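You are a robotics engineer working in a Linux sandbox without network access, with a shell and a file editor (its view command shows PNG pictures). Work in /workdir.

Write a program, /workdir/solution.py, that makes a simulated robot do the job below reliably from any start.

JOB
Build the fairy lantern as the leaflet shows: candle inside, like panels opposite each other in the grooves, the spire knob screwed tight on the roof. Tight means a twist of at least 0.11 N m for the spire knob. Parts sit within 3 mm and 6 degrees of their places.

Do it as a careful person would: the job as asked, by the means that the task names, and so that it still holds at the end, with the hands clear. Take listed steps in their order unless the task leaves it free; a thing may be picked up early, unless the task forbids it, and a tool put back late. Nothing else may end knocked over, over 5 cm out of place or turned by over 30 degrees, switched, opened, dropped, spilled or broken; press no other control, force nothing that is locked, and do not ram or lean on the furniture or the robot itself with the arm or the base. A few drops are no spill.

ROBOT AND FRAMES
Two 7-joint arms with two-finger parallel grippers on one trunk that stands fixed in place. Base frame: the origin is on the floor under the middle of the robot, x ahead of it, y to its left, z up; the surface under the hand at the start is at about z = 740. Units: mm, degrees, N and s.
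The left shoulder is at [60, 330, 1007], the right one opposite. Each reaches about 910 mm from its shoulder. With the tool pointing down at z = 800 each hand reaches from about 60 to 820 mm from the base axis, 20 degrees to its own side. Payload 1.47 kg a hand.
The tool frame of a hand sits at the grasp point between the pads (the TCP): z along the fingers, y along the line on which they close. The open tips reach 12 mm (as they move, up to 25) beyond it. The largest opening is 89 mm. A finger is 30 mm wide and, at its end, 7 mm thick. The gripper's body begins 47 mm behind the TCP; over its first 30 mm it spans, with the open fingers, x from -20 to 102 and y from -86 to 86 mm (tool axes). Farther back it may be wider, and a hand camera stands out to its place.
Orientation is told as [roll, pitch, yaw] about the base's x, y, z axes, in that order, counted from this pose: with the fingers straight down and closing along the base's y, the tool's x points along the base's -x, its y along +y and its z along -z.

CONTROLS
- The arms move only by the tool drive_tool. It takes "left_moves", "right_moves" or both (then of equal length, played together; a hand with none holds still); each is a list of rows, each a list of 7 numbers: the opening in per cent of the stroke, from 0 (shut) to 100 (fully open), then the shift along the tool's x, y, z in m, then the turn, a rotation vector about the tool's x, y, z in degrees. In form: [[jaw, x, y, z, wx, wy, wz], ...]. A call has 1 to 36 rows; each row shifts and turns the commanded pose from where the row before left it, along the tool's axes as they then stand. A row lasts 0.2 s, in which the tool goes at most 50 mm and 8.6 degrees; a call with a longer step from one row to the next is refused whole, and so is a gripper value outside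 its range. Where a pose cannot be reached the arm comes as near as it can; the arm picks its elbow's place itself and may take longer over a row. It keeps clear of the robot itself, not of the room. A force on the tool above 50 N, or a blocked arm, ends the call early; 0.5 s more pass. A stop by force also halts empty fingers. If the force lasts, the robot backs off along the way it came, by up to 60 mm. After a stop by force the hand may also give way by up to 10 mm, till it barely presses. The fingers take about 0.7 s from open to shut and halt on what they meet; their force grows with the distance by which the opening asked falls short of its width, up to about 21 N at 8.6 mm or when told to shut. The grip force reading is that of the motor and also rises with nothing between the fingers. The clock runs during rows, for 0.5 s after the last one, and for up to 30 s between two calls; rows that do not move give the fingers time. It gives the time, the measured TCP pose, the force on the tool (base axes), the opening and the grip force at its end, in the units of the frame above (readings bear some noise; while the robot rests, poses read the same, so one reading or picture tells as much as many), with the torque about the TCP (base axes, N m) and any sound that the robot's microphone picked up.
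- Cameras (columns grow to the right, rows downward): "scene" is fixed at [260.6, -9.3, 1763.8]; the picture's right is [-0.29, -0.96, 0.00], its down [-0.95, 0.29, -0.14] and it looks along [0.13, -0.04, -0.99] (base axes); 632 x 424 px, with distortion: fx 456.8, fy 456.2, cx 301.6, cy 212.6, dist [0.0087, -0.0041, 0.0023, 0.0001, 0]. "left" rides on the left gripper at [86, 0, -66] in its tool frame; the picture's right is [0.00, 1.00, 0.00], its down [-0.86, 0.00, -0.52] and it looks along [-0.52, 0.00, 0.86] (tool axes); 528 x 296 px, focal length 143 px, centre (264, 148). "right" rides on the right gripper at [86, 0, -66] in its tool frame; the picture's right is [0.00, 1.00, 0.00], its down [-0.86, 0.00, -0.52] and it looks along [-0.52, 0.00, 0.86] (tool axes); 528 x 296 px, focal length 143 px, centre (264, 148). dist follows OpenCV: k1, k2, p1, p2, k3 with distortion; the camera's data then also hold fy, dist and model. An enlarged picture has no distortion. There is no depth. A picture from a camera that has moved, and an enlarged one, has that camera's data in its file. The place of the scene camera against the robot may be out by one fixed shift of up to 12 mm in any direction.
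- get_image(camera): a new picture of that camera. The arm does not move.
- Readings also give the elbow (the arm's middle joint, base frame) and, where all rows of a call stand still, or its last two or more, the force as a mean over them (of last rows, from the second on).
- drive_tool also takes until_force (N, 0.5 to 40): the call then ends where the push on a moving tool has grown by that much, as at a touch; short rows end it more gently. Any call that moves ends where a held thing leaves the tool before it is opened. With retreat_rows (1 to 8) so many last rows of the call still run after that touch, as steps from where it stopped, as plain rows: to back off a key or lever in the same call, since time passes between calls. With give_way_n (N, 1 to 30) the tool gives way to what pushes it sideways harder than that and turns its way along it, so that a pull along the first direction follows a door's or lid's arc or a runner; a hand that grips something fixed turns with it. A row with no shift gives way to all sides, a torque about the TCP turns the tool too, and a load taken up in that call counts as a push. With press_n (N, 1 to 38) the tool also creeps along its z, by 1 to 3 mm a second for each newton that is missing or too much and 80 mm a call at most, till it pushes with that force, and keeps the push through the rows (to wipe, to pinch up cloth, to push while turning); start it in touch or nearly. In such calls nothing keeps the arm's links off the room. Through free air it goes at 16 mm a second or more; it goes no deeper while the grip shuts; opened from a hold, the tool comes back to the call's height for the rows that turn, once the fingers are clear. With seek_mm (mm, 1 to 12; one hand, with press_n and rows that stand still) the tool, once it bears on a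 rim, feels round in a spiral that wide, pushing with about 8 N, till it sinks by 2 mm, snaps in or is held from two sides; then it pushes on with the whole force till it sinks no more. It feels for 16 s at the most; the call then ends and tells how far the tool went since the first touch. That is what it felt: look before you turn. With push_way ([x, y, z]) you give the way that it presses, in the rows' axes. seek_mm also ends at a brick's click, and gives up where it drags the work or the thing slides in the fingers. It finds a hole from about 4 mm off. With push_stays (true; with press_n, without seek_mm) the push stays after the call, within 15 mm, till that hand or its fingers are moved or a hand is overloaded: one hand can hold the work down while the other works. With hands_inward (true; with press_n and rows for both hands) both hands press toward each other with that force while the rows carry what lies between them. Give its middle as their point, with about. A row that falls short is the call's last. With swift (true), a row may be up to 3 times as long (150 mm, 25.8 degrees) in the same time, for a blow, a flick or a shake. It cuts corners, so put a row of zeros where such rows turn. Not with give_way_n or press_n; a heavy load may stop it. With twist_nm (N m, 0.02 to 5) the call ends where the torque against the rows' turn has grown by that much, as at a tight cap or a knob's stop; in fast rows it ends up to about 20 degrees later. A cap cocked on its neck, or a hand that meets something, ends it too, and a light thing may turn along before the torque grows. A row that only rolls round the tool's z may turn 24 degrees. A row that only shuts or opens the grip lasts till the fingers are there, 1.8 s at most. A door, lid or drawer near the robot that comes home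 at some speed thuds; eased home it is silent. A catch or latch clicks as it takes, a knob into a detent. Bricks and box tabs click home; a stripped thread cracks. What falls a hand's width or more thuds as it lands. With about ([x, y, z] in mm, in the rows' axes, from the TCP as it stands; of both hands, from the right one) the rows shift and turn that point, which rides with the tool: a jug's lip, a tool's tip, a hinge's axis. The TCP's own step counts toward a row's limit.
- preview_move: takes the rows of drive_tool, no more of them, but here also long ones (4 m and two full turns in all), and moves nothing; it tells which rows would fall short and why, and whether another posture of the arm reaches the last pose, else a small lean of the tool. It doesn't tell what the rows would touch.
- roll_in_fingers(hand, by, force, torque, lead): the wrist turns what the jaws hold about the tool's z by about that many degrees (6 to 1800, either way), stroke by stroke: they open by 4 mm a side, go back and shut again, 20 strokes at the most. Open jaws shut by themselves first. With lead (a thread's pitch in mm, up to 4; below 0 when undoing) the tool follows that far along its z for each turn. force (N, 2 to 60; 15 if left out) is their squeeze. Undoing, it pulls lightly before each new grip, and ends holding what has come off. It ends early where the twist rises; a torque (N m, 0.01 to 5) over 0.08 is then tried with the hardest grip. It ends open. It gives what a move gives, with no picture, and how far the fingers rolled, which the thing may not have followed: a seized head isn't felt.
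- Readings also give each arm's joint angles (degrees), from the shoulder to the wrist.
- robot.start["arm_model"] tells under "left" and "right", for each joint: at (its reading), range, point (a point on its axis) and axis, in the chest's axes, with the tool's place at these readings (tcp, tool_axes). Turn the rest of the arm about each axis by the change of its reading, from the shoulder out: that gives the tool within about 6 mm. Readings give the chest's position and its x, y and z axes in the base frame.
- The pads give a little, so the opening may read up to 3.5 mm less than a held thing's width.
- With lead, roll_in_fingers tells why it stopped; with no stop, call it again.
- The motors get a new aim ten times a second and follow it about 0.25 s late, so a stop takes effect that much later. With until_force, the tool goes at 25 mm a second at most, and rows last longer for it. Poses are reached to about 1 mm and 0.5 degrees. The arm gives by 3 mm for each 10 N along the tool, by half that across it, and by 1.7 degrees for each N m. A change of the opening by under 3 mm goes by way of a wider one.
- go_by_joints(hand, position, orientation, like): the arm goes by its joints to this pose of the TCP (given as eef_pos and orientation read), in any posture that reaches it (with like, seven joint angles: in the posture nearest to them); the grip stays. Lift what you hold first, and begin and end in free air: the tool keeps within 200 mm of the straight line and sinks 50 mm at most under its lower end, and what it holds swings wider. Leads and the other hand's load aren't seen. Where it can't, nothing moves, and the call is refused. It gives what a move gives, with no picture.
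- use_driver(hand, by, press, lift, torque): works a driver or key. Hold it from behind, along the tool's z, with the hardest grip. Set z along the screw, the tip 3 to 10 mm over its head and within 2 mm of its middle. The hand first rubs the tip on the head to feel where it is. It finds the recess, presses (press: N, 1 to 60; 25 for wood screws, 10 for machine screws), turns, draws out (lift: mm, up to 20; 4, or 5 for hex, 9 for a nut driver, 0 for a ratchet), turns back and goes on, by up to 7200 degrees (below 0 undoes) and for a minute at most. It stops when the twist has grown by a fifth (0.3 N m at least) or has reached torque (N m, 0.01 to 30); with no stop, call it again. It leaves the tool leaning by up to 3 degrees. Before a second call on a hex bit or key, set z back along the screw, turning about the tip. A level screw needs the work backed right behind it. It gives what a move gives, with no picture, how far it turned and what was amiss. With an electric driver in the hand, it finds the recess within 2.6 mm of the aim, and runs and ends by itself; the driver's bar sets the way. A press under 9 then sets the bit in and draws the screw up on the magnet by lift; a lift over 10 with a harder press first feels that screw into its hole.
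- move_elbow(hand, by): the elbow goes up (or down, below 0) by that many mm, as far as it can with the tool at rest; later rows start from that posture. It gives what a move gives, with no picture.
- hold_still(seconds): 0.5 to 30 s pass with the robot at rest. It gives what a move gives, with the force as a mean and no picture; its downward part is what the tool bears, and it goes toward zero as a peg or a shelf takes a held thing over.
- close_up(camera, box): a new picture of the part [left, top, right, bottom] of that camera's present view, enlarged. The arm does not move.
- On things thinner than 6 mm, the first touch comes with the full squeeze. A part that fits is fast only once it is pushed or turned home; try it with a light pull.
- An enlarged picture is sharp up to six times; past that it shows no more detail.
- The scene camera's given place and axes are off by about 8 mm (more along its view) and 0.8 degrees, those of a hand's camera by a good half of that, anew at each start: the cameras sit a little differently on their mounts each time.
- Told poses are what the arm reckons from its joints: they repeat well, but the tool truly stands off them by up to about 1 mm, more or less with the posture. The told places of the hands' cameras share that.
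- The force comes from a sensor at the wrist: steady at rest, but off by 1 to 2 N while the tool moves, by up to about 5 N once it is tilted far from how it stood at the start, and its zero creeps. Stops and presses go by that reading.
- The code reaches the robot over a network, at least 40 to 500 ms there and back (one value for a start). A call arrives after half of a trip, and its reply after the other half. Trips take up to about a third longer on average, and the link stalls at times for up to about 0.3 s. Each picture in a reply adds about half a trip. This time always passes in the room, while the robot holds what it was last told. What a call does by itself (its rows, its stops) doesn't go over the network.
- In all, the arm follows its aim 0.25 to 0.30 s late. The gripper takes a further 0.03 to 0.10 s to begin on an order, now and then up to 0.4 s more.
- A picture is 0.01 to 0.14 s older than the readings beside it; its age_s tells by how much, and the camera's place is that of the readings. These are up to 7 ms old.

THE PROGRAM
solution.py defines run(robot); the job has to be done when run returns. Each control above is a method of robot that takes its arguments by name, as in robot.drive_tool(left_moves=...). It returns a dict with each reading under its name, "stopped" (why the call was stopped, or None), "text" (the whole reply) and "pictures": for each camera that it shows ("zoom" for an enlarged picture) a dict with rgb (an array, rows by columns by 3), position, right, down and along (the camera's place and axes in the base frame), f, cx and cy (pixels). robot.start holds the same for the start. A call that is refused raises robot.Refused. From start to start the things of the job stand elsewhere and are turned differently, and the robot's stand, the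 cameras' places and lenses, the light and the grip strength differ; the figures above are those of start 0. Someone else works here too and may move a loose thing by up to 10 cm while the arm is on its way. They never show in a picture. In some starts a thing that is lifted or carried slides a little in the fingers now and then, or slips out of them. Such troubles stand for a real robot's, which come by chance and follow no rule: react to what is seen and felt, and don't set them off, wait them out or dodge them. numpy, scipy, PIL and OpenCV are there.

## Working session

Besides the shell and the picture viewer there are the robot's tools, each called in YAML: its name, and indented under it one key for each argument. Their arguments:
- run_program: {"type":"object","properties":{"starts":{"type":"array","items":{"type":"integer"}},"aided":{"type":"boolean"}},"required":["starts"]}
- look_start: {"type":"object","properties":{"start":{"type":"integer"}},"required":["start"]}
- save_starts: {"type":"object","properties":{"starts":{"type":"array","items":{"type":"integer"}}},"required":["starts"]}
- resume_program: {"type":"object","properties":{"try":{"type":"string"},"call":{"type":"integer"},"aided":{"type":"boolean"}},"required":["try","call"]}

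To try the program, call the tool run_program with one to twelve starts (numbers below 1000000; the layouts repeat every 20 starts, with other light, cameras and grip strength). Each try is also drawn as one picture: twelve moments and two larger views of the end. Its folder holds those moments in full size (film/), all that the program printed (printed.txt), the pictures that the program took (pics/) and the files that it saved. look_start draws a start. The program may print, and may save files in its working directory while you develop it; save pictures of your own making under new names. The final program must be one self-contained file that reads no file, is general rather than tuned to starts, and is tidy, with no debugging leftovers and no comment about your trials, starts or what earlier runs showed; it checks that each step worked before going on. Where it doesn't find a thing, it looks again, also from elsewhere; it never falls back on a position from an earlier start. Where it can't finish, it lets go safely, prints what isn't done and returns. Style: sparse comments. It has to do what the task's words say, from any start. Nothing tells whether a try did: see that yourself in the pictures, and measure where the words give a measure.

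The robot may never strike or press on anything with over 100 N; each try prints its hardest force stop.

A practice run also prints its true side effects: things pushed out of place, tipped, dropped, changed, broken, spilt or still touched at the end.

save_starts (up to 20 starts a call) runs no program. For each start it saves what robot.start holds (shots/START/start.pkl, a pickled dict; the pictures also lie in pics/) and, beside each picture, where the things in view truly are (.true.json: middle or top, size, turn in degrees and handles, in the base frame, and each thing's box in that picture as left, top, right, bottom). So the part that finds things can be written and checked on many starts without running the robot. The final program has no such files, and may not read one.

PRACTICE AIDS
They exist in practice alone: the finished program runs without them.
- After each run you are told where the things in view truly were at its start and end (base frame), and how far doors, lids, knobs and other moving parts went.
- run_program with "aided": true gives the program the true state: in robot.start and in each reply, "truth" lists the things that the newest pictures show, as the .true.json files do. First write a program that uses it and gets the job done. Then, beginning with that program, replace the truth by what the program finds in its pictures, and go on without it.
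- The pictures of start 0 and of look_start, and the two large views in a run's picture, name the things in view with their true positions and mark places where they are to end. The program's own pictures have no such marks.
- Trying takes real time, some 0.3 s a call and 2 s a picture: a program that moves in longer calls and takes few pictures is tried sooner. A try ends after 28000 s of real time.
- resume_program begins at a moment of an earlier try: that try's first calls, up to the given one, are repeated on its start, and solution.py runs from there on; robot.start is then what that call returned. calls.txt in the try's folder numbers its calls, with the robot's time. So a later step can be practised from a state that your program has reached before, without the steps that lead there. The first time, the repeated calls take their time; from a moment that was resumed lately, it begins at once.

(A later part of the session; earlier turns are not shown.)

```bash
cd /workdir; cat dev/src/f_job.py
```

```text
# ---------------------------------------------------------------- the job

# The places on the base, in the leaflet's order.
STEPS = {
    CANDLE: [pose(Z * (BASE.height - RECESS_DEPTH))],
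    POST: [pose((*q * POST_PITCH / 2, BASE.height - TENON)) for q in QUADRANTS],
    MOON: [pose((side * POST_PITCH / 2, 0, BASE.height)) for side in (1, -1)],
    STAR: [pose((0, side * POST_PITCH / 2, BASE.height), rot(Z * 90)) for side in (1, -1)],
    ROOF: [pose(Z * POST.height)],
    KNOB: [pose(Z * (POST.height + ROOF_TOP))],
}

# A part is gripped at `height` on its axis, `depth` beyond the TCP, and built in with the hand pitched by up to
# `pitch`. It meets its place `entry` mm above it and is taken as home within `slack`, as it may have slid.
Handling = collections.namedtuple("Handling", "height depth width pitch entry slack")
HANDLING = {
    CANDLE: Handling(22, 14, 37, 80, RECESS_DEPTH, 10),
    POST: Handling(88, 10, 18, 30, TENON, 6),
    MOON: Handling(84, 10, 3.2, 30, 110, 20),
    STAR: Handling(84, 10, 3.2, 30, 110, 20),
    ROOF: Handling(50, 16, 30, 30, TENON, 6),
    KNOB: Handling(7.5, 19, 27, 0, 8, 12),
}
STANDOFF = pose(-Z * 70)
THREAD, LEAD, STROKE_TURN = 6.0, 1.0, 300
TIGHT, TIGHT_ENOUGH = 0.16, 0.13

# A plan that is not direct first gets a better grip on the part.
Plan = collections.namedtuple("Plan", "cost arm part grip grasp place direct")


class Grip:
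    """A way to take a part, with the tool's poses in the part's frame.

    The fingers go `extra` mm deeper unless they meet what the part lies on, and close to `jaw`.
    """

    def __init__(self, kind, grasp, pitch, width, extra=0.0, jaw=0.0):
        self.grasps = [turn @ grasp for turn in turns(kind)]
        self.cost, self.width, self.extra, self.jaw = abs(pitch) / 3, width, extra, jaw
        self.opening = width + (12 if extra else 20)
        self.direct = abs(pitch) <= HANDLING[kind].pitch and not extra
        self.relay = kind.symmetry == 0 or extra > 0


def grasp_of(kind, pitch=0):
    """The usual grasp; the finger tips stay above what the part is to stand on."""
    handling, R = HANDLING[kind], tool_axes(90 if kind.symmetry else 0, pitch)
    sin, cos = abs(R[2, 0]), abs(R[2, 2])
    hang = 18 * sin + (tip_reach(handling.width) - handling.depth) * cos + 1.5
    return pose(Z * max(handling.height, hang + RECESS_DEPTH * (kind is CANDLE)) - handling.depth * R[:, 2], R)


@functools.lru_cache(None)
def grips(kind):
    """Easiest first. A fallen post or panel is taken near its foot, a flat panel gently by its edges."""
    width, across = HANDLING[kind].width, kind.corners[:, 1].max()
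    pitches = [0] + [sign * pitch for pitch in (15, 30, 50, 70, 80, 90, 110, 125) for sign in (1, -1)]
    ways = [Grip(kind, grasp_of(kind, pitch), pitch, width) for pitch in pitches]
    if kind in RACK_DEPTH:
        for pitch in (-65, -90, -115, -135):
            R, depth = tool_axes(90, pitch), tip_reach(width) + max(0, across - 10)
            ways.append(Grip(kind, pose(Z * 28 - depth * R[:, 2], R), 90 + abs(pitch + 90), width, extra=12))
    if kind in (MOON, STAR):
        R, width = tool_axes(0, -90), 2 * across
        ways.append(Grip(kind, pose(Z * 30 - tip_reach(width) * R[:, 2], R), 140, width, extra=10, jaw=width - 5))
    return sorted((way for way in ways if way.direct or way.relay), key=lambda way: way.cost)


def squared(part):
    """A part's pose; that of a round one is turned so that its y axis is level."""
    if part.kind.symmetry:
        return part.pose
    axis = part.pose[:3, 2] if lean(part.pose) > 8 else Z
    return pose(part.middle - axis * part.kind.middle[2], rot_between(Z, axis) @ rot(Z * heading(axis)))


def misplacement(kind, T, place):
    """How far a pose is from a place, in mm at its middle and in degrees."""
    between = inv(place) @ T
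    yaw = wrap(heading(between[:3, 0]), kind.symmetry) if kind.symmetry else 0.0
    return norm(carry(between, kind.middle) - kind.middle), np.hypot(lean(between), yaw)


class Job(Bench):

    def __init__(self, robot):
        super().__init__(robot)
        self.current, self.failures = None, collections.Counter()

    def vacant(self, kind):
        return [place for place in STEPS[kind] if not any(part.place is place for part in self.parts)]

    def loose(self, kind):
        """The parts of a kind that are not built in; those that are in the way on the base come first."""
        parts = [part for part in self.parts if part.kind is kind and part.place is None]
        return [part for part in parts if norm(part.middle[:2] - self.base.pose[:2, 3]) < 75] or parts

    # ------------------------------------------------------------ planning

    def pick_cost(self, arm, part, grip, T):
        cost = self.cost(arm, shifted(T, Z * 2), grip.opening, part) + 40 * abs(T[2, 1]) * (not grip.extra)
        return cost + (cost < NEVER and 0.3 * self.cost(arm, T @ STANDOFF, grip.opening, part))

    def put_cost(self, arm, part, T):
        handling = HANDLING[part.kind]
        cost = self.cost(arm, T, handling.width + 20, part)
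        return cost + (cost < NEVER and sum(0.3 * self.cost(arm, other, handling.width + 20, part)
                                           for other in (shifted(T, Z * (handling.entry + 14)), T @ STANDOFF)))

    def plan(self, parts, places):
        """The easiest way to fill the hardest of the places."""
        kind, best = parts[0].kind, [Plan(NEVER, *[None] * 6)] * len(places)
        for grip in grips(kind):
            if all(plan.cost < grip.cost + 3 for plan in best):
                break
            for arm in self.arms:
                picks = [(self.pick_cost(arm, part, grip, squared(part) @ grasp) + self.failures[arm, part]
                          + 2 * self.failures[arm, part, grip], part, grasp) for part in parts for grasp in grip.grasps]
                cost, part, grasp = min(picks, key=lambda pick: pick[0])
                for k, place in enumerate(places if cost < NEVER else ()):
                    puts = [(60, False)] * grip.relay + [
                        (self.put_cost(arm, part, self.base.pose @ place @ other), True)
                        for other in grip.grasps if grip.direct]
                    put, direct = min(puts)
                    total = cost + put + grip.cost + arm.parked
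                    if total < best[k].cost:
                        best[k] = Plan(total, arm, part, grip, grasp, place, direct)
        hardest = max(best, key=lambda plan: plan.cost)
        if hardest.arm is None:
            raise Trouble(f"no hand can take a {kind.name} to its place")
        return hardest

    # ------------------------------------------------------------ picking

    def fetch(self, kind):
        """Takes hold of a loose part and leaves the plan for it in `current`."""
        if not self.loose(kind):
            self.take_stock(self.survey())
        if not self.loose(kind):
            raise Trouble(f"a {kind.name} is nowhere to be seen")
        plan = self.current = self.plan(self.loose(kind), self.vacant(kind))
        views = self.examine(plan.arm, plan.part)
        plan = self.current = self.plan([plan.part], [plan.place])
        arm, part = plan.arm, plan.part
        part.pose, arm.jaw = squared(part), plan.grip.opening
        self.travel(arm, part.pose @ plan.grasp @ STANDOFF)
        fit = Fit(kind, part.pose, views + [arm.look(part.corners)], [2, 2, 2, 2, 2, 2 if kind.symmetry else 1e-3],
                  spread=1.5, **self.setting(kind, part, part.pose))
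        if fit.scores[-1] < GLIMPSED:
            raise Lost(part, "is not where it was")
        part.pose = part.origin = fit.pose
        self.seize(arm, part, fit.pose, plan.grip, plan.grasp)
        if not self.on_stud(part):
            arm.move(shifted(arm.aim, 30 * (part.pose[:3, 2] if lean(part.pose) < 8 else Z)), step=8)
            self.check_grip(arm)

    def seize(self, arm, part, T, grip, grasp):
        """Closes in on a part that has the pose T, and grips it."""
        goal = T @ grasp
        arm.move(goal @ pose(-Z * 60))
        if arm.feel(goal @ pose(Z * grip.extra), force=4 if grip.extra else 6):
            if not grip.extra or (inv(goal) @ arm.aim)[2, 3] < -2:
                arm.move(arm.aim @ STANDOFF, step=15)
                raise Lost(part, "was in the fingers' way")
            arm.move(arm.aim @ pose(Z * (tip_reach(grip.opening) - tip_reach(grip.width))))
        arm.grip(grip.jaw)
        if not grip.width - 3 < arm.opening < grip.width + 2:
            self.let_go(arm)
            raise Lost(part, "was not gripped well")
        error = inv(arm.tool) @ goal
        arm.load, arm.width = part, arm.opening
        arm.hold = pose(error[:3, 3] * (1, 0, 1), rot(rotvec(error) * Y)) @ inv(grasp)

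    def let_go(self, arm):
        self.others()
        arm.load = None
        arm.grip(min(STROKE, arm.opening + 20))
        arm.move(arm.aim @ STANDOFF, step=15)

    def meetings(self, giver, taker, grip):
        """Ways to hold a part above the base with both hands leaning alike, each to its own side."""
        part, given = giver.load, inv(giver.hold)
        for grasp, yaw, roll in itertools.product(grip.grasps, (0, -30, 30), (90, -90)):
            if norm(grasp[:3, 3] - given[:3, 3]) > 55:
                down, side = unit(grasp[:3, 2] + given[:3, 2]), unit(grasp[:3, 2] - given[:3, 2])
                R = (rot(Z * (yaw + 90 - 90 * giver.outward)) @ DOWN
                     @ np.array([np.cross(side, down), side, down]))
                T = pose(carry(self.base.pose, Z * 215) - R @ part.kind.middle, R)
                aside = T @ grasp @ pose(-Z * 120, rot(Z * roll))
                cost = self.cost(giver, T @ given, giver.width) - 20 * aside[2, 0] + sum(
                    self.cost(taker, S, grip.opening, part) for S in (aside, T @ grasp))
                yield cost, T, grasp, aside

    def hand_over(self, giver):
        """Has the other hand take the part in the usual way."""
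        part, taker, grip = giver.load, self.partner(giver), grips(giver.load.kind)[0]
        _, T, grasp, aside = min(self.meetings(giver, taker, grip), key=lambda meeting: meeting[0])
        self.travel(giver, T @ inv(giver.hold))
        taker.jaw = grip.opening
        self.cross(taker, aside)
        views = [taker.look(part.corners)]
        taker.move(T @ grasp @ STANDOFF, step=15, rest=2)
        views.append(taker.look(part.corners))
        hand = [(shape, giver.tool) for shape in (fingers(round(giver.width)), HAND)]
        fit = best_fit(part.kind, [giver.tool @ giver.hold], views, [4, 4, 4, 6, 6, 6], others=hand)
        if fit.score < GLIMPSED:
            raise Trouble(f"a {part.kind.name} is not seen in the hand")
        self.seize(taker, part, fit.pose, grip, grasp)
        self.let_go(giver)
        giver.move(giver.aim @ STANDOFF)
        self.current = self.current._replace(arm=taker, grip=grip, direct=True)

    # ------------------------------------------------------------ putting

    def track_base(self, views):
        guess, freedom = at_height(self.base.pose, self.board_z), [3, 3, 0.5, 0.01, 0.01, 3]
        options = self.setting(BASE, self.base, guess)
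        fit = Fit(BASE, guess, views, freedom, spread=1.5, **options)
        if fit.score < 0.55:
            fit = max(fit, best_fit(BASE, [guess], views, freedom, **options), key=lambda fit: fit.score)
        if fit.score < 0.4:
            raise Lost(self.base, "is not where it was")
        self.base.pose = fit.pose

    def track_load(self, arm, view, pushed):
        """Sees whether the part has slid down in the fingers, or turned in them when it was pushed."""
        part = arm.load
        options = dict(frame=arm.tool @ pose(Z * HANDLING[part.kind].depth), others=self.others(part), spread=1.2)
        fits = [Fit(part.kind, shifted(part.pose, -Z * drop), [view],
                    [0.3, 0.3, 1.0 if drop else 0.4, 0.2, 3 if pushed else 0.4, 0.3], **options)
                for drop in range(0, 19, 3)]
        scores = np.array([fit.score for fit in fits])
        least_slide = np.argmax(scores >= scores.max() - 0.18 * np.ptp(scores))
        arm.hold = inv(arm.tool) @ fits[least_slide].pose

    def put(self, arm, place):
        """Lowers the held part into its place and keeps hold of it."""
        part, handling = arm.load, HANDLING[arm.load.kind]
        if part.kind is KNOB:
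            yaw = self.stroke_start(arm) - yaw_and_tip(self.base.pose @ place @ inv(arm.hold))[0]
            turned = place @ pose(R=rot(Z * yaw))
        else:
            turned = min((place @ turn for turn in turns(part.kind)),
                         key=lambda T: self.put_cost(arm, part, self.base.pose @ T @ inv(arm.hold)))

        def goal(height):
            return shifted(self.base.pose @ turned @ inv(arm.hold), Z * height)

        def short():
            self.check_grip(arm)
            return arm.tool[2, 3] - goal(0)[2, 3]

        hover = handling.entry + 14
        self.travel(arm, goal(hover))
        for attempt in range(3):
            self.others()
            view = arm.look(np.vstack([part.corners, self.base.corners]))
            self.track_load(arm, view, pushed=attempt > 0)
            self.track_base([view])
            arm.move(goal(hover - 6), step=15, rest=1)
            arm.feel(goal(-12))
            if part.kind in (CANDLE, POST, ROOF) and 3.5 < short() < hover:
                arm.seek()
            if short() < handling.slack:
                return
            arm.move(at_height(arm.aim, goal(hover)[2, 3]), step=10, rest=3)
            arm.aim = arm.tool if arm.off(arm.aim) > 1.5 else arm.aim
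        raise Trouble(f"a {part.kind.name} does not go into its place")

    def inspect(self, arm, part, place):
        """Counts a part as built in only once it is seen in its place."""
        kind, part.pose = part.kind, self.base.pose @ place
        views = self.look_round(arm, part, np.vstack([part.corners, self.base.corners]))
        self.track_base(views)
        home, turning = self.base.pose @ place, np.array([1, 1, 1, 1, 1, 1 if kind.symmetry else 1e-3])
        options = dict(others=self.others(part), sunk=max(0.0, BASE.height - place[2, 3]))
        there = Fit(kind, home, views, (0.7, 0.7, 0.4, 1, 1, 1) * turning, spread=1.5, **options)
        free = best_fit(kind, [home], views, (3, 3, 5, 4, 4, 4) * turning, **options)
        fit = there if there.score > free.score - 0.08 else free
        if fit.score < FOUND:
            raise Lost(part, "is not in its place")
        part.pose = fit.pose
        distance, angle = misplacement(kind, fit.pose, home)
        if distance > 2.8 or angle > 5.5:
            raise Trouble(f"a {kind.name} sits {distance:.1f} mm and {angle:.1f} degrees off")
        part.place = place

    def free_spots(self, part):
        """Poses for a part on the board round the base: upright if it is round, or as it lay."""
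        attitudes = [part.origin[:3, :3]] + [np.eye(3)] * (part.kind.symmetry == 0)
        obstacles = self.others(part) + [fixture for fixture in self.fixtures if fixture is not self.board]
        for bearing, radius in itertools.product(range(0, 360, 45), (130, 190)):
            spot = carry(self.base.pose, rot(Z * bearing) @ X * radius)
            patch = prism([(part.kind.radius, part.kind.radius, self.board_z - 5)], spot)
            if self.board[0].distance(carry(inv(self.board[1]), patch)).max() < 0:
                for R, yaw in itertools.product(attitudes, range(0, 360, 45)):
                    R = rot(Z * yaw) @ R
                    T = pose(spot - R @ part.kind.middle * (1, 1, 0) - Z * (part.kind.corners @ R[2]).min(), R)
                    if all(gap(part.kind, T, *obstacle) > 25 for obstacle in obstacles):
                        yield T

    def set_down(self, arm, spots):
        part = arm.load
        spot = min(spots, default=part.origin,
                   key=lambda T: self.cost(arm, T @ inv(arm.hold), arm.width + 20, part) + lean(T))
        goal = spot @ inv(arm.hold)
        self.travel(arm, shifted(goal, Z * 30))
        arm.feel(shifted(goal, -Z * 6), force=4)
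        self.let_go(arm)

    # ------------------------------------------------------------ screwing

    def on_stud(self, part):
        return part.kind is KNOB and misplacement(KNOB, part.pose, self.base.pose @ STEPS[KNOB][0])[0] < THREAD + 3

    def stroke_start(self, arm):
        return arm.linkage.bearing(self.base.pose) + STROKE_TURN / 2 + 180 * arm.outward

    def twist(self, arm):
        arm.drive([arm.row()] * 3)
        return arm.moment[2]

    def stroke(self, arm, at):
        """Turns the knob through the poses at(degrees), slowly where it resists; returns whether it got tight."""
        zero, turned, twists = self.twist(arm), 0, [0.0]
        while turned < STROKE_TURN:
            if len(twists) > 3 and max(twists[-3:]) < 0.04 or turned == 0:
                if not arm.move(*map(at, np.linspace(turned, STROKE_TURN, 14)[1:]), twist_nm=0.06):
                    return False
                turned, twists = (yaw_and_tip(at(0))[0] - yaw_and_tip(arm.tool)[0] + 20) % 360 - 20, [0.0]
            self.check_grip(arm)
            turned += 4
            arm.move(at(turned))
            twists.append(self.twist(arm) - zero)
            if twists[-1] > TIGHT or min(twists[-4:]) > TIGHT_ENOUGH:
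                arm.move(at(turned - 6))
                return True
        return False

    def screw(self, arm):
        """Turns the knob down, stroke by stroke, until it is tight."""
        knob, grasp, start = arm.load, inv(arm.hold), self.stroke_start(arm)
        *axis, seat = (self.base.pose @ STEPS[KNOB][0])[:3, 3]
        height = (arm.aim @ arm.hold)[2, 3]

        def at(turn):
            T = pose((*axis, max(height - LEAD * turn / 360, seat - 0.5))) @ grasp
            return twisted(T, np.r_[0, 0, 0, Z * (start - turn - yaw_and_tip(T)[0])], np.r_[axis, 0])

        for done in range(1, 13):
            if arm.off(at(0)) > 10:
                arm.grip(HANDLING[KNOB].width + 14)
                arm.move(at(0), rest=1)
                arm.grip(0)
            if self.stroke(arm, at):
                return self.let_go(arm)
            self.check_grip(arm)
            height, grasp = seat + THREAD - done * LEAD * STROKE_TURN / 360, grasp_of(KNOB)
        self.let_go(arm)
        raise Lost(knob, "does not get tight")

    # ------------------------------------------------------------ the whole

    def step(self, kind):
        if not any(arm.load for arm in self.arms):
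            self.fetch(kind)
        if not self.current.direct:
            if kind.symmetry == 0:
                return self.set_down(self.current.arm, self.free_spots(self.current.part))
            self.hand_over(self.current.arm)
        arm, part, place = self.current.arm, self.current.part, self.current.place
        if not self.on_stud(part):
            self.put(arm, place)
        if kind is KNOB:
            self.screw(arm)
        else:
            self.let_go(arm)
        self.inspect(arm, part, place)

    def build(self):
        self.explore()
        for kind, places in STEPS.items():
            lost = None
            for _ in range(len(places) + 7):
                try:
                    part, lost = lost, None
                    if part and not any(arm.load is part for arm in self.arms):
                        self.find_again(part, [self.base.pose @ self.current.place] * (part is not self.base))
                    self.step(kind)
                except Trouble as trouble:
                    print(f"Trying again: {trouble}.")
                    lost = trouble.part if isinstance(trouble, Lost) else None
                    if self.current:
                        _, arm, part, grip, *_ = self.current
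                        for key in (arm, part), (arm, part, grip):
                            self.failures[key] = 4 * self.failures[key] + 2
                if not self.vacant(kind):
                    break
            else:
                raise Trouble(f"a {kind.name} could not be built in")

    def finish(self):
        for arm in self.arms:
            with contextlib.suppress(Trouble):
                if arm.load:
                    self.set_down(arm, [arm.load.origin])
            with contextlib.suppress(Trouble):
                if not arm.parked:
                    self.park(arm)


def run(robot):
    job = Job(robot)
    try:
        job.build()
        print("The lantern is built.")
    except (Trouble, robot.Refused) as trouble:
        undone = ", ".join(kind.name for kind in STEPS if job.vacant(kind))
        print(f"Stopped, as {trouble}. Not done: {undone}.")
    job.finish()
```

```bash
cd /workdir; cat dev/src/z_debug.py; cat dev/ed.py; cat dev/lg.sh; cat dev/summ.py; cat dev/off2.py; ls; ls runs | tail -8
```

```text
# ================================================================ DEBUG TAIL
import pickle, time, traceback, sys
np.set_printoptions(precision=1, suppress=True, linewidth=200)
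LOG = []; DATA = []; STATE = dict(t=0, calls=0, truth=[], tag='', job=None)
def log(*a):
    LOG.append(f"[{STATE['calls']:3d} {STATE['t']:5.0f}] " + ' '.join(str(x) for x in a))
class Spy:
    def __init__(s, r): s._r = r; s.start = r.start; s.Refused = r.Refused
    def __getattr__(s, name):
        f = getattr(s._r, name)
        def g(**k):
            STATE['calls'] += 1
            try: r = f(**k)
            except s._r.Refused as e:
                log('REFUSED', name, str(e)[:300]); raise
            STATE['t'] = r.get('t', STATE['t'])
            if r.get('truth') is not None and r.get('pictures'): STATE['truth'] = r['truth']
            if r.get('stopped') and not any(w in r['stopped'] for w in ('as much as was asked', 'it sank and bears', 'torque grew')): log('STOP', name, r['stopped'][:200])
            snd = [l for l in r['text'].split('\n') if 'sound' in l.lower() or 'heard' in l.lower()]
            if snd: log('SOUND', snd)
            return r
        return g
_vi = View.__init__
def _init(s, arm, pic):
    _vi(s, arm, pic); s.idx = len(DATA); s.truth = STATE['truth']
    j = STATE['job']; j.others()
    DATA.append(dict(side=arm.side, tool=arm.tool, pic={k: pic[k] for k in ('f', 'cx', 'cy')} | dict(png=cv2.imencode('.png', pic['rgb'])[1]), opening=arm.opening, tag=STATE['tag'],
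                     mount=arm.mount.copy(), balance=arm.balance.copy(), truth=STATE['truth'], hold=arm.hold if arm.load else None,
                     parts=[(p.kind.name, p.pose.copy(), p.place is not None, p is arm.load) for p in j.parts]))
View.__init__ = _init
def vs_truth(kind, T):
    c = carry(T, kind.middle); best = None
    for t in STATE['truth'] or []:
        if kind.name.split()[0] in t['name'] and 'centre' in t:
            d = c - t['centre']
            if best is None or norm(d) < norm(best[0]): best = (d, t)
    return '' if best is None else f"| est-true {best[0]} tilt {best[1]['tilt']} yaw {best[1]['yaw']}"
def desc(kind, T): return f"{carry(T, kind.middle)} lean {lean(T):.1f} yaw {heading(T[:3, 0]):.1f} {vs_truth(kind, T)}"
def tooldesc(a): return f"{a.side} tcp {a.tool[:3, 3]} yaw {yaw_and_tip(a.tool)[0]:.0f} tip {yaw_and_tip(a.tool)[1][:2]} w {a.opening} F {a.force} Mz {a.moment[2]} J {a.joints.round().astype(int)}"
def wrap_method(cls, name, after=None, tag=False):
    f = getattr(cls, name)
    def g(s, *a, **k):
        old = STATE['tag']
        if tag: STATE['tag'] = name
        c0 = time.process_time()
        try: r = f(s, *a, **k)
        except Trouble as e:
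            if not getattr(e, 'logged', 0): log('TROUBLE in', name, ':', e); e.logged = 1
            raise
        finally: STATE['tag'] = old
        if after:
            m = after(s, r, *a, **k)
            if m: log(name, m, f'cpu {time.process_time() - c0:.1f}' if time.process_time() - c0 > 3 else '')
        return r
    setattr(cls, name, g)
def fitlog(f, kind, views):
    log('   fit', kind.name, 'views', [v.idx for v in views], 'sc', f'{f.score:.2f}', np.round(f.scores * 100).astype(int), f'seen {f.seen:.0f} moved', f.moved, desc(kind, f.pose))
DEPTH = [0]
_fi = Fit.__init__
def _finit(s, kind, guess, views, *a, **k):
    _fi(s, kind, guess, views, *a, **k)
    if not DEPTH[0] and not (k.get('frame') is not None): fitlog(s, kind, views)
Fit.__init__ = _finit
_bf = best_fit
def best_fit(kind, guesses, views, *a, **k):
    DEPTH[0] += 1
    try: f = _bf(kind, guesses, views, *a, **k)
    finally: DEPTH[0] -= 1
    if len(views) < 5 and STATE['tag'] != 'take_stock': fitlog(f, kind, views)
    return f
wrap_method(Job, 'plan', lambda s, p, *a: f"{p.part.kind.name} cost {p.cost:.1f} {p.arm.side} at {p.part.middle} pitch {round(angle_between(p.grasp[:3, 2], -Z) * (1 if p.grasp[2, 0] > -1e-6 else -1))} w {p.grip.width:.0f}{'' if p.direct else ' relay'} -> {p.place[:3, 3]}")
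wrap_method(Job, 'take_stock', lambda s, r, *a: ''.join(f"\n      {p.kind.name} {p.middle} lean {lean(p.pose):.0f}" for p in s.parts), True)
wrap_method(Job, 'calibrate', lambda s, r, arm, *a: f"{arm.side} {(inv(MOUNT) @ arm.mount)[:3, 3]} {rotvec(inv(MOUNT) @ arm.mount)} bal {arm.balance.round(2).tolist()}", True)
wrap_method(Job, 'seize', lambda s, r, arm, *a: tooldesc(arm), True)
wrap_method(Job, 'fetch', None, True)
wrap_method(Job, 'hand_over', lambda s, r, arm: 'done', True)
wrap_method(Job, 'put', lambda s, r, arm, place: f"dz {(arm.tool @ arm.hold)[2, 3] - (s.base.pose @ place)[2, 3]:.1f} " + tooldesc(arm), True)
wrap_method(Job, 'inspect', lambda s, r, arm, part, place: 'ok', True)
wrap_method(Job, 'find_again', lambda s, r, part, *a: desc(part.kind, part.pose), True)
for n in ('examine', 'survey', 'screw', 'set_down', 'cross'): wrap_method(Job, n, None, n != 'cross')
wrap_method(Job, 'track_load', lambda s, r, arm, *a, **k: f'slid {arm.load.pose[2, 3] - (arm.tool @ arm.hold)[2, 3]:.1f} ' + desc(arm.load.kind, arm.tool @ arm.hold))
wrap_method(Job, 'twist', lambda s, r, arm: f'{r:.2f} ' + tooldesc(arm))
_mv = Arm.move
def _move(s, *goals, **k):
    r = _mv(s, *goals, **k)
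    if not r and s.off(goals[-1]) > 8: log('MISSED', goals[-1][:3, 3], f'yaw {yaw_and_tip(goals[-1])[0]:.0f}', tooldesc(s))
    return r
Arm.move = _move
_dr = Arm.drive
def _drive(s, rows, **o):
    r = _dr(s, rows, **o)
    if (o and STATE['tag'] != 'seize') or (o and r): log('   drive', len(rows), o, 'STOPPED' if r else '', tooldesc(s))
    return r
Arm.drive = _drive
_ji = Job.__init__
def _jinit(s, robot): STATE['job'] = s; _ji(s, robot)
Job.__init__ = _jinit
_run = run
def run(robot):
    try: _run(Spy(robot))
    except Exception:
        log(traceback.format_exc()); print(traceback.format_exc()[-700:])
    print(f"t {STATE['t']:.0f} calls {STATE['calls']} cpu {time.process_time():.0f}")
    open('log.txt', 'w').write('\n'.join(LOG) + '\n')
    pickle.dump(DATA, open('views.pkl', 'wb'))
def sub(f,a,b):
    p=f'/workdir/dev/src/{f}.py'; s=open(p).read(); assert s.count(a)==1,(f,a,s.count(a)); open(p,'w').write(s.replace(a,b))
def between(f,a,b,new):
    """replace from a up to (not including) b"""
    p=f'/workdir/dev/src/{f}.py'; s=open(p).read(); i=s.index(a); j=s.index(b,i+1) if b else len(s); open(p,'w').write(s[:i]+new+s[j:])
# usage: lg.sh run from to
awk -v a=$2 -v b=$3 '{n=substr($0,2,3)+0} /^\[/ && n>=a && n<=b' /workdir/runs/$1/log.txt | sed -e 's/  */ /g; s/\[ /[/g; s/ \]/]/g; s/ J \[.*//; s/ Mz [-0-9.]*//; s/views //; s/est-true/e/; s/{.until_force.: /{/; s/seen [0-9]* //; s/ panel//; s/\. / /g; s/\.\]/]/g' | cut -c1-${4:-170}
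import sys,re,glob
for d in sys.argv[1:]:
  for run in sorted(glob.glob(f'/workdir/runs/{d}*')):
    L=open(run+'/log.txt').read().split('\n'); print('==',run.split('/')[-1], open(run+'/printed.txt').read().strip().split('\n')[-2:][0][:100]); line=''
    for l in L:
        t=l[12:] if l.startswith('[') else l
        if re.match(r'(TROUBLE|STOP|REFUSED|MISSED|Traceback|find_again|NOTE|hand_over)',t) or 'Error' in l or ('SOUND' in t and 'thud' not in t): 
            if line: print('  ',line); line=''
            print('  ',re.sub(r' +',' ',l)[:190])
        elif t.startswith('plan'):
            m=re.match(r'plan (.*) cost (\S+) (\w+) at .* pitch (-?\d+)',t); plan=f"{m[1][:4]}/{m[3][0]}{'/p'+m[4] if m[4]!='0' else ''}{'/c%.0f'%float(m[2]) if float(m[2])>40 else ''}"; n=0; slid=''
            if 'relay' in t and 'relay' not in line[-8:]: line+=f' {plan} relay'
        elif "until_force" in t and t.strip().startswith("drive"): n+=1
        elif "seek_mm" in t: plan+="+s"
        elif t.startswith('track_load') and float(t.split()[2])>2: slid+=f" sl{float(t.split()[2]):.0f}"
        elif t.startswith('put'):
            dz=float(t.split()[2]); line+=f" {plan}{' x%d'%n if n>1 else ''}{slid}{' dz%.0f'%dz if abs(dz)>1.5 else ''};"
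    print('  ',line, L[-2][:12])
"""offline helpers for job runs"""
import pickle,sys,time,json,glob
for f in ('a_head','b_shapes','c_vision','d_arm','e_bench','f_job'):
    exec(compile(open(f'/workdir/dev/src/{f}.py').read(),f,'exec'))
np.set_printoptions(precision=1,suppress=True,linewidth=170)
BYNAME={k.name:k for k in (BASE,POST,MOON,STAR,CANDLE,KNOB,ROOF)}
class FA: pass
def views(run):
    V=[]
    for i,v in enumerate(pickle.load(open(f'/workdir/runs/{run}/views.pkl','rb'))):
        a=FA(); a.side=v['side']; a.tool=v['tool']; a.opening=v['opening']; a.mount=v['mount']; a.balance=v['balance']; a.hold=v['hold']
        pic=dict(v['pic']); pic['rgb']=cv2.imdecode(pic['png'],1)
        w=View(a,pic); w.tag=v['tag']; w.raw=pic['rgb']; w.truth=v['truth'] or []; w.idx=i
        w.parts=[(BYNAME[n],T,placed,held) for n,T,placed,held in v['parts']]; V.append(w)
    return V
def truth_of(view,kind,near):
    c=[t for t in view.truth if kind.name.split()[0] in t['name'] and 'centre' in t]
    return min(c,key=lambda t:norm(np.array(t['centre'])-near)) if c else None
def overlay(view,items,s=2,crop=True,others=(),sunk=0):
    im=cv2.resize(view.raw,None,fx=s,fy=s,interpolation=cv2.INTER_CUBIC); P=[]
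    for kind,T in items:
        e=Edges(kind,T,view,0.6,[o for o in others if o[1] is not T],sunk); sure,_=e.match(np.zeros(len(e.point)))
        for p,o,q in zip((view.project(e.point)+.5)*s-.5,e.outer,sure):
            c=((0,255,255) if o else (60,120,255)) if q>.5 else ((255,0,0) if o else (255,0,255))
            cv2.circle(im,(int(round(p[0]*16)),int(round(p[1]*16))),10,c,-1,cv2.LINE_AA,4); P.append(p)
    if crop and P:
        P=np.array(P); a=np.maximum(P.min(0)-25,0).astype(int); b=(P.max(0)+25).astype(int); im=im[a[1]:b[1],a[0]:b[0]]
    return im
def sheet(ims,out='/tmp/m1.png',width=1600):
    rows=[[]];x=0
    for i in ims:
        if x+i.shape[1]>width and rows[-1]: rows.append([]);x=0
        rows[-1].append(i);x+=i.shape[1]+2
    H=sum(max(i.shape[0] for i in r)+2 for r in rows); W=max(sum(i.shape[1]+2 for i in r) for r in rows)
    M=np.zeros((H,W,3),np.uint8);y=0
    for r in rows:
        x=0
        for i in r: M[y:y+i.shape[0],x:x+i.shape[1]]=i; x+=i.shape[1]+2
        y+=max(i.shape[0] for i in r)+2
    cv2.imwrite(out,M[...,::-1])
class FakeRobot:
    def __init__(s,n=0): s.start=pickle.load(open(f'/workdir/shots/{n}/start.pkl','rb'))
def job_from(run, idx=-1):
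    V=views(run); n=int(run.split('start')[1])%20; J=Job(FakeRobot(n))
    J.parts=[Part(k,T) for k,T,placed,held in V[idx].parts]; J.base=J.parts[0]; J.board_z=J.base.pose[2,3]
    for v in V[:6]:
        w=[u for u in V if u.arm.side==v.arm.side][-1]; v.arm.mount=w.arm.mount; v.arm.balance=w.arm.balance
    J.board=find_board(V[:6],J.base.pose); J.fixtures.append(J.board)
    return J,V
dev
dump.py
dump.txt
dump2.py
pics
runs
shots
solution.py
start0
014_start213
014_start214
014_start216
014_start217
015_start6
016_start306
016_start312
016_start316
```

```bash
cd /workdir; sh dev/lg.sh 016_start312 85 150 220; cat runs/016_start312/calls.txt | sed -n 112,135p | cut -c1-200
```

```text
[90 196] fit base [25, 26] sc 0.88 [88 88] moved [-0.5 0.6 -0.1 -0 0 -0] [544.8 -64.9 760.9] lean 0.0 yaw 0.2 | e [-0.2 0.1 -0.1] tilt 0 yaw -90.0
[90 196] fit candle [25, 26] sc 0.83 [87 86] moved [0.6 -0.5 -0 0.1 0.1 0] [545.4 -65.4 791.3] lean 0.1 yaw 0.2 | e [-0.6 0.6 0.3] tilt 0 yaw 146.0
[90 196] fit candle [25, 26] sc 0.84 [87 87] moved [0.8 -0.6 -0.2 0.1 0.1 0] [545.6 -65.5 791.1] lean 0.2 yaw 0.2 | e [-0.4 0.5 0.1] tilt 0 yaw 146.0
[90 196] inspect ok 
[90 196] plan post cost 1.6 right at [569.4 94.7 813.1] pitch 0 w 18 -> [42.5 -42.5 10] 
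[95 208] fit post [27, 28] sc 0.84 [87 84] moved [0.2 -0.4 0.3 -0 -0.1 0.9] [569.8 94.9 813.4] lean 0.1 yaw 90.1 | e [-0.2 -0.1 0.4] tilt 0 yaw -90.0
[95 208] plan post cost 1.5 right at [569.8 94.9 813.4] pitch 0 w 18 -> [42.5 -42.5 10] 
[98 217] fit post [27, 28, 29] sc 0.85 [87 84 88] moved [-0 -0.1 0 0 0 0.1] [569.9 94.9 813.4] lean 0.1 yaw 90.2 | e [-0.1 -0.1 0.4] tilt 0 yaw -90.0
[101 223] seize right tcp [570.1 94.7 851.7] yaw 90 tip [-0 0.1] w 18.0 F [0.2 -0.1 -0.1]
[104 232] track_load slid -0.0 [586.9 -107.9 845.1] lean 0.1 yaw -90.2 | e [-0.1 0.1 0.1] tilt 0 yaw 90.0 
[104 232] fit base [30] sc 0.86 [88] moved [0.4 -0.4 0.1 0 0 -0] [545.1 -65.3 761] lean 0.0 yaw 0.1 | e [0.1 -0.3 0] tilt 0 yaw -90.0
[106 235] drive 6 {6.0} STOPPED right tcp [587.7 -107.4 859.5] yaw -90 tip [-0 -0.1] w 18.0 F [0.8 -0.2 0]
[106 235] put dz 0.2 right tcp [587.7 -107.4 859.5] yaw -90 tip [-0 -0.1] w 18.0 F [0.8 -0.2 0]
[112 245] fit base [31, 32] sc 0.84 [84 86] moved [-0.1 0.3 -0.2 0 0 -0] [545 -65 760.8] lean 0.0 yaw 0.1 | e [0 -0 -0.2] tilt 0 yaw -90.0
[112 245] fit post [31, 32] sc 0.75 [80 73] moved [0.2 -0.4 0.1 0.2 -0.2 -0] [587.8 -107.9 820.8] lean 0.3 yaw 0.1 | e [-0.2 0.1 -0.2] tilt 0 yaw 90.0
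[112 245] fit post [31, 32] sc 0.75 [80 73] moved [0.2 -0.5 0.4 0.1 -0.2 0.1] [587.8 -108 821.1] lean 0.2 yaw 0.2 | e [-0.2 0 0.1] tilt 0 yaw 90.0
[112 245] inspect ok 
[112 245] plan post cost 0.1 left at [639.2 94.7 813.2] pitch 0 w 18 -> [-42.5 -42.5 10] 
[117 258] fit post [33, 34] sc 0.86 [89 87] moved [1.2 0.7 -0.1 -0 -0.1 -1.6] [640.3 95.5 813.1] lean 0.1 yaw 0.1 | e [0.3 0.5 0.1] tilt 0 yaw -90.0
[117 258] plan post cost -1.1 left at [640.3 95.5 813.1] pitch 0 w 18 -> [-42.5 -42.5 10] 
[119 262] fit post [33, 34, 35] sc 0.87 [89 87 89] moved [0 -0 0 0 -0 -0] [640.4 95.5 813.1] lean 0.1 yaw 0.1 | e [0.4 0.5 0.1] tilt 0 yaw -90.0
[122 269] seize left tcp [638.5 95 850.9] yaw 90 tip [0.2 -0.3] w 18.0 F [0.4 -0.4 0.3]
[125 275] track_load slid 0.0 [499.4 -107.1 844.3] lean 0.2 yaw 89.6 | e [0.4 -0.1 0.3] tilt 0 yaw 0.0 
[125 275] fit base [36] sc 0.85 [86] moved [0.7 0.2 -0.1 0 -0 -0.2] [545.7 -64.8 760.8] lean 0.0 yaw -0.1 | e [0.7 0.2 -0.2] tilt 0 yaw -90.0
[127 278] drive 6 {6.0} STOPPED left tcp [500.2 -107.6 868.6] yaw 180 tip [-0.1 0] w 18.0 F [-0.6 0.2 0.6]
[128 296] drive 2 {'press_n': 6, 'seek_mm': 3, 'push_way': [0.0038558323682048898, -0.0005380377073668287, 0.9999924215073701]} left tcp [502.7 -106.5 866.4] yaw 179 tip [-0.5 0.3] w 18.0 F [-1.8 -1.2 5.5]
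[130 298] track_load slid -0.0 [503.2 -104.1 840.3] lean 0.1 yaw 89.7 | e [1.2 0.9 -1.7] tilt 3 yaw 0.0 
[130 298] fit base [37] sc 0.84 [85] moved [-0.2 0.1 -0.2 0 -0 -0] [545.5 -64.7 760.7] lean 0.0 yaw -0.1 | e [0.5 0.3 -0.3] tilt 0 yaw -90.0
[132 302] drive 6 {6.0} STOPPED left tcp [503.3 -107.8 866.5] yaw 180 tip [-0.1 0.1] w 18.0 F [-0.5 0.1 1]
[133 319] drive 2 {'press_n': 6, 'seek_mm': 3, 'push_way': [0.002714912876510632, -0.00025188390123735623, 0.9999962828943781]} left tcp [504.4 -108.6 864.8] yaw -180 tip [0.2 -0.5] w 18.0 F [1.5 0.7 5.7]
[135 321] track_load slid -0.0 [501 -108.7 839.7] lean 0.4 yaw 89.9 | e [1 0.3 -4.3] tilt 6 yaw 0.0 
[135 321] fit base [38] sc 0.85 [86] moved [-0.1 -0 -0.2 0 0 -0.1] [545.4 -64.7 760.7] lean 0.0 yaw -0.2 | e [0.4 0.3 -0.3] tilt 0 yaw -90.0
[137 324] drive 6 {6.0} STOPPED left tcp [503.1 -107.7 864.9] yaw 180 tip [0.1 0.4] w 18.0 F [-0.3 -0.1 0.7]
[138 342] drive 2 {'press_n': 6, 'seek_mm': 3, 'push_way': [0.00947075217155868, -8.033776133236903e-05, 0.9999551481937321]} left tcp [501 -108.4 863] yaw -179 tip [-0.1 -0] w 18.0 F [0.7 0.6 5.8]
[138 342] put dz 4.5 left tcp [501 -108.4 863] yaw -179 tip [-0.1 -0] w 18.0 F [0.7 0.6 5.8]
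[144 352] fit base [39, 40] sc 0.68 [73 64] moved [0 -0.3 -0 0 0 0.1] [545.4 -65 761] lean 0.0 yaw -0.0 | e [0.4 -0 -0] tilt 0 yaw -90.0
[144 352] fit post [39, 40] sc 0.09 [10 7] moved [-0 -0 0 -0.1 0.1 0] [502.9 -107.5 821] lean 0.1 yaw -0.0 | e [-39.1 0.5 11] tilt 48 yaw 0.0
[144 352] fit post [39, 40] sc 0.09 [9 9] moved [-0.3 -0.6 1 -0.6 0.5 0.2] [502.6 -108.1 822] lean 0.7 yaw 0.1 | e [-39.4 -0.1 12] tilt 48 yaw 0.0
[144 352] TROUBLE in inspect : a post is not in its place
112 245.3 s close_up
113 250.2 s drive_tool
114 254.7 s drive_tool
115 254.9 s close_up
116 258.3 s drive_tool
117 258.6 s close_up
118 262.4 s drive_tool
119 262.7 s close_up
120 264.0 s drive_tool
121 267.4 s drive_tool
122 268.8 s drive_tool
123 270.6 s drive_tool
124 275.1 s drive_tool
125 275.3 s close_up
126 276.8 s drive_tool
127 278.5 s drive_tool
128 296.0 s drive_tool
129 297.8 s drive_tool
130 298.1 s close_up
131 299.7 s drive_tool
132 301.5 s drive_tool
133 319.0 s drive_tool
134 320.8 s drive_tool
135 321.1 s close_up
```

```bash
cd /workdir; head -c 3000 dump.txt; echo; grep -rhi "short" runs/*/printed.txt runs/*/log.txt 2>/dev/null | cut -c1-300 | sort | uniq -c | sort -rn | head -20; ls runs/016_start312; cat dev/src/z_exp.py
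```

```text
--- 0 [414.9, 205.2, 1039.5] [428.6, -175.6, 1055.0] [ 260.6   -9.3 1763.8] [-0.2, -0.2, 1007.0]
   electric candle [289.0, -199.0, 777.0] [37.0, 37.0, 53.0] -52.0 0 [751.0, 804.0]
   grooved post [330.0, 145.0, 813.0] [18.0, 18.0, 120.0] -90.0 0 [753.0, 873.0]
   grooved post [400.0, 145.0, 813.0] [18.0, 18.0, 120.0] -90.0 0 [753.0, 873.0]
   grooved post [470.0, 145.0, 813.0] [18.0, 18.0, 120.0] -90.0 0 [753.0, 873.0]
   grooved post [540.0, 145.0, 813.0] [18.0, 18.0, 120.0] -90.0 0 [753.0, 873.0]
   lantern base [445.0, -15.0, 761.0] [130.0, 130.0, 20.0] -90.0 0 [751.0, 771.0]
   lantern leaflet [774.0, 68.0, 873.0] [420.0, 193.0, 265.0] -82.0 0 [740.0, 1005.0]
   lantern project board [435.0, -15.0, 754.0] [660.0, 320.0, 29.0] -90.0 0 [740.0, 769.0]
   lantern roof [531.0, -205.0, 785.0] [122.0, 122.0, 68.0] 75.0 0 [751.0, 819.0]
   moon panel [327.0, 247.0, 803.0] [75.0, 3.0, 99.0] -90.0 3 [754.0, 853.0]
   moon panel [537.0, 247.0, 803.0] [75.0, 3.0, 99.0] -90.0 3 [754.0, 853.0]
   purple t-shirt [625.0, 494.0, 775.0] None None None None
   spire knob [475.0, -333.0, 770.0] [27.0, 27.0, 38.0] -38.0 0 [751.0, 789.0]
   star panel [397.0, 247.0, 803.0] [75.0, 3.0, 99.0] -90.0 3 [754.0, 853.0]
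   star panel [467.0, 247.0, 803.0] [75.0, 3.0, 99.0] -90.0 3 [754.0, 853.0]
--- 1 [359.7, 290.6, 1101.3] [462.5, -21.8, 1019.3] [ 156.2  795.7 1376.2] [-0.0, -0.0, 1006.8]
   electric candle [387.0, -58.0, 777.0] [37.0, 37.0, 53.0] 41.0 0 [751.0, 804.0]
   grooved post [430.0, 245.0, 813.0] [18.0, 18.0, 120.0] -90.0 0 [753.0, 873.0]
   grooved post [500.0, 245.0, 813.0] [18.0, 18.0, 120.0] -90.0 0 [753.0, 873.0]
   grooved post [570.0, 245.0, 813.0] [18.0, 18.0, 120.0] -90.0 0 [753.0, 873.0]
   grooved post [640.0, 245.0, 813.0] [18.0, 18.0, 120.0] -90.0 0 [753.0, 873.0]
   lantern base [545.0, 85.0, 761.0] [130.0, 130.0, 20.0] -90.0 0 [751.0, 771.0]
   lantern leaflet [831.0, 1.0, 873.0] [420.0, 193.0, 265.0] -90.0 0 [740.0, 1005.0]
   lantern project board [535.0, 85.0, 754.0] [660.0, 320.0, 29.0] -90.0 0 [740.0, 769.0]
   lantern roof [634.0, -69.0, 785.0] [122.0, 122.0, 68.0] 89.0 0 [751.0, 819.0]
   moon panel [427.0, 347.0, 803.0] [75.0, 3.0, 99.0] -90.0 3 [754.0, 853.0]
   moon panel [637.0, 347.0, 803.0] [75.0, 3.0, 99.0] -90.0 3 [754.0, 853.0]
   spire knob [358.0, 110.0, 759.0] [27.0, 27.0, 38.0] -145.0 0 [740.0, 778.0]
   star panel [497.0, 347.0, 803.0] [75.0, 3.0, 99.0] -90.0 3 [754.0, 853.0]
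   star panel [567.0, 347.0, 803.0] [75.0, 3.0, 99.0] -90.0 3 [754.0, 853.0]
--- 2 [468.5, 318.9, 992.4] [438.3, -148.6, 996.5] [  -4.5  728.3 1157.1] [0.1, -0.1, 1007.0]
   electric candle [299.0, 29.0, 777.0] [37.0, 37.0, 53.0] -106.0 0 [751.0, 804.0]
   grooved post [330.0, 95.0, 813.0] [18.0, 18.0, 120.0] -90.0 0 [753.0, 873.0]
   grooved post [400.0, 95.0, 813.0] [18.0, 18.0, 120.0] -90.0 0 [753.0, 873.0]
   grooved post [470.0, 95.0, 813.0] [18.0, 18.0, 120.0] -90.0 0 [753.0, 873.0]
   grooved post [540.0, 95.0, 813.0] [18.0, 18.0, 120.0] -90.0 0
      1 R (60, 750) (173, 20) [ 86.  33.  -1. 106. -28.  45. 113.] right hand would fall short: row 1, 2 (row 1: the arm would meet the other arm; short by 53.0 mm and 18.0 degrees; another posture of the arm reaches the last pose)
      1 R (60, 750) (173, 0) [ 78.  32.  -0. 107.  -0.  41.  85.] right hand would fall short: row 1, 2 (row 1: the arm would meet the other arm; short by 36.0 mm and 12.0 degrees; another posture of the arm reaches the last pose)
      1 R (430, 620) (173, 20) [ 86.  33.  -1. 106. -28.  45. 113.] right hand would fall short: row 1, 2 (row 1: the arm would meet the other arm; short by 46.0 mm and 16.0 degrees; no clear posture reaches the last pose from here; it does with the tool turned by [9.0, -12.0, 4.0] degrees about the base ax
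      1 R (430, 620) (173, 0) [ 78.  32.  -0. 107.  -0.  41.  85.] right hand would fall short: row 1, 2 (row 1: the arm would meet the other arm; short by 24.0 mm and 8.0 degrees; no clear posture reaches the last pose from here; it does with the tool turned by [15.0, -2.0, 0.0] degrees about the base axes
      1 R (430, 620) (173, -20) [ 71.  35.   1. 103.  25.  49.  61.] right hand would fall short: row 2 (row 2: the arm would meet the other arm; short by 214.0 mm and 0.0 degrees; another posture of the arm reaches the last pose)
      1 R (-250, 600) (173, 20) [ 86.  33.  -1. 106. -28.  45. 113.] right hand would fall short: row 1, 2 (row 1: the arm would meet the other arm; short by 19.0 mm and 7.0 degrees; no clear posture reaches the last pose from here; it does with the tool turned by [9.0, -12.0, 4.0] degrees about the base ax
      1 L (353, 0) [  45.  -51.   -0.  191.   -0.   40. -142.] left hand would fall short: row 2 (row 2: joint 2, 4 at its end (1 is at the shoulder); short by 35.0 mm and 0.0 degrees; another posture of the arm reaches the last pose)
      1 L (353, -35) [ 97. -71.  -7. 202. -51.  61. -62.] left hand would fall short: row 2 (row 2: the arm would meet the robot's body; short by 207.0 mm and 0.0 degrees; no clear posture reaches the last pose from here; it does with the tool turned by [10.0, 9.0, 6.0] degrees about the base axes)
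      1 L (353, -20) [  69.  -87.   -5.  203.  -27.   59. -105.] left hand would fall short: row 2 (row 2: joint 2, 4 at its end (1 is at the shoulder); short by 114.0 mm and 0.0 degrees; no clear posture reaches the last pose from here; it does with the tool turned by [2.0, 15.0, 0.0] degrees about the bas
      1 L (173, 35) [ 97. -71.  -7. 202. -51.  61. 118.] left hand would fall short: row 2 (row 2: the arm would meet the robot's body; short by 206.0 mm and 0.0 degrees; no clear posture reaches the last pose from here; it does with the tool turned by [10.0, 9.0, 6.0] degrees about the base axes)
      1 L (173, 20) [ 69. -87.  -5. 203. -27.  59.  75.] left hand would fall short: row 2 (row 2: joint 2, 4 at its end (1 is at the shoulder); short by 114.0 mm and 0.0 degrees; no clear posture reaches the last pose from here; it does with the tool turned by [2.0, 15.0, 0.0] degrees about the base axes)
      1 L (173, 0) [ 46. -51.  -0. 191.  -0.  40.  38.] left hand would fall short: row 2 (row 2: joint 2, 4 at its end (1 is at the shoulder); short by 35.0 mm and 0.0 degrees; another posture of the arm reaches the last pose)
calls.txt
film
film.png
log.txt
pics
printed.txt
solution.py
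views.pkl


def run(robot):
    np.set_printoptions(precision=0, suppress=True, linewidth=200)
    J = Job(robot); J.wake(); L, R = J.arms
    print('axis', L.linkage.points[:3].round())
    c = np.array([172, 216, 758.5])
    def preview(arm, goal):
        path = [arm.aim, at_height(goal, 1000), goal]
        rows = [arm.row(inv(a) @ b) for a, b in zip(path, path[1:])]
        try: t = robot.preview_move(**{arm.side + '_moves': rows})['text']
        except robot.Refused as e: t = 'REF ' + str(e)
        return t.replace('\n', ' ')[:330]
    def tools():
        for sgn in (0, 180):
            for pitch in (0, 20, -20, 35, -35):
                Rm = tool_axes(173 + sgn, pitch)
                yield (173 + sgn, pitch), pose(c - 14 * Rm[:, 2], Rm)
    L.jaw = R.jaw = 57
    L.swing(pose((330, 200, 1000), tool_axes(90)))
    for k, T in tools(): print('L', k, L.linkage.posture(T)[0], preview(L, T))
    for p in ((430, 620), (60, 750), (-250, 600)):
        try: L.swing(pose((*p, HIGH), tool_axes(heading(np.array(p) - (60, 330)) + 140)))
        except robot.Refused as e: print('no park', p); continue
        R.swing(pose((330, 100, 1000), tool_axes(-120)))
        for k, T in tools():
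            if k[0] == 173 and k[1] in (0, 20, -20): print('R', p, k, R.linkage.posture(T)[0], preview(R, T))
```

```bash
cd /workdir; python3 dev/summ.py 013 014 016 | cut -c1-230
```

```text
Traceback (most recent call last):
  File "/workdir/dev/summ.py", line 4, in <module>
    L=open(run+'/log.txt').read().split('\n'); print('==',run.split('/')[-1], open(run+'/printed.txt').read().strip().split('\n')[-2:][0][:100]); line=''
      ~~~~^^^^^^^^^^^^^^^^
FileNotFoundError: [Errno 2] No such file or directory: '/workdir/runs/013_start100/log.txt'
```

```bash
cd /workdir; ls runs; python3 dev/summ.py 012 014 016 | cut -c1-230
```

```text
002_start0
003_start0
004_start0
005_start0
006_start0
007_start0
008_start6
008_start8
009_start21
009_start25
009_start26
009_start31
009_start35
009_start36
010_start0
011_start100
011_start101
011_start105
011_start106
011_start108
011_start112
011_start115
011_start116
012_start108
013_start100
014_start202
014_start203
014_start204
014_start206
014_start207
014_start209
014_start210
014_start212
014_start213
014_start214
014_start216
014_start217
015_start6
016_start306
016_start312
016_start316Traceback (most recent call last):
  File "/workdir/dev/summ.py", line 4, in <module>
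    L=open(run+'/log.txt').read().split('\n'); print('==',run.split('/')[-1], open(run+'/printed.txt').read().strip().split('\n')[-2:][0][:100]); line=''
      ~~~~^^^^^^^^^^^^^^^^
FileNotFoundError: [Errno 2] No such file or directory: '/workdir/runs/012_start108/log.txt'
```

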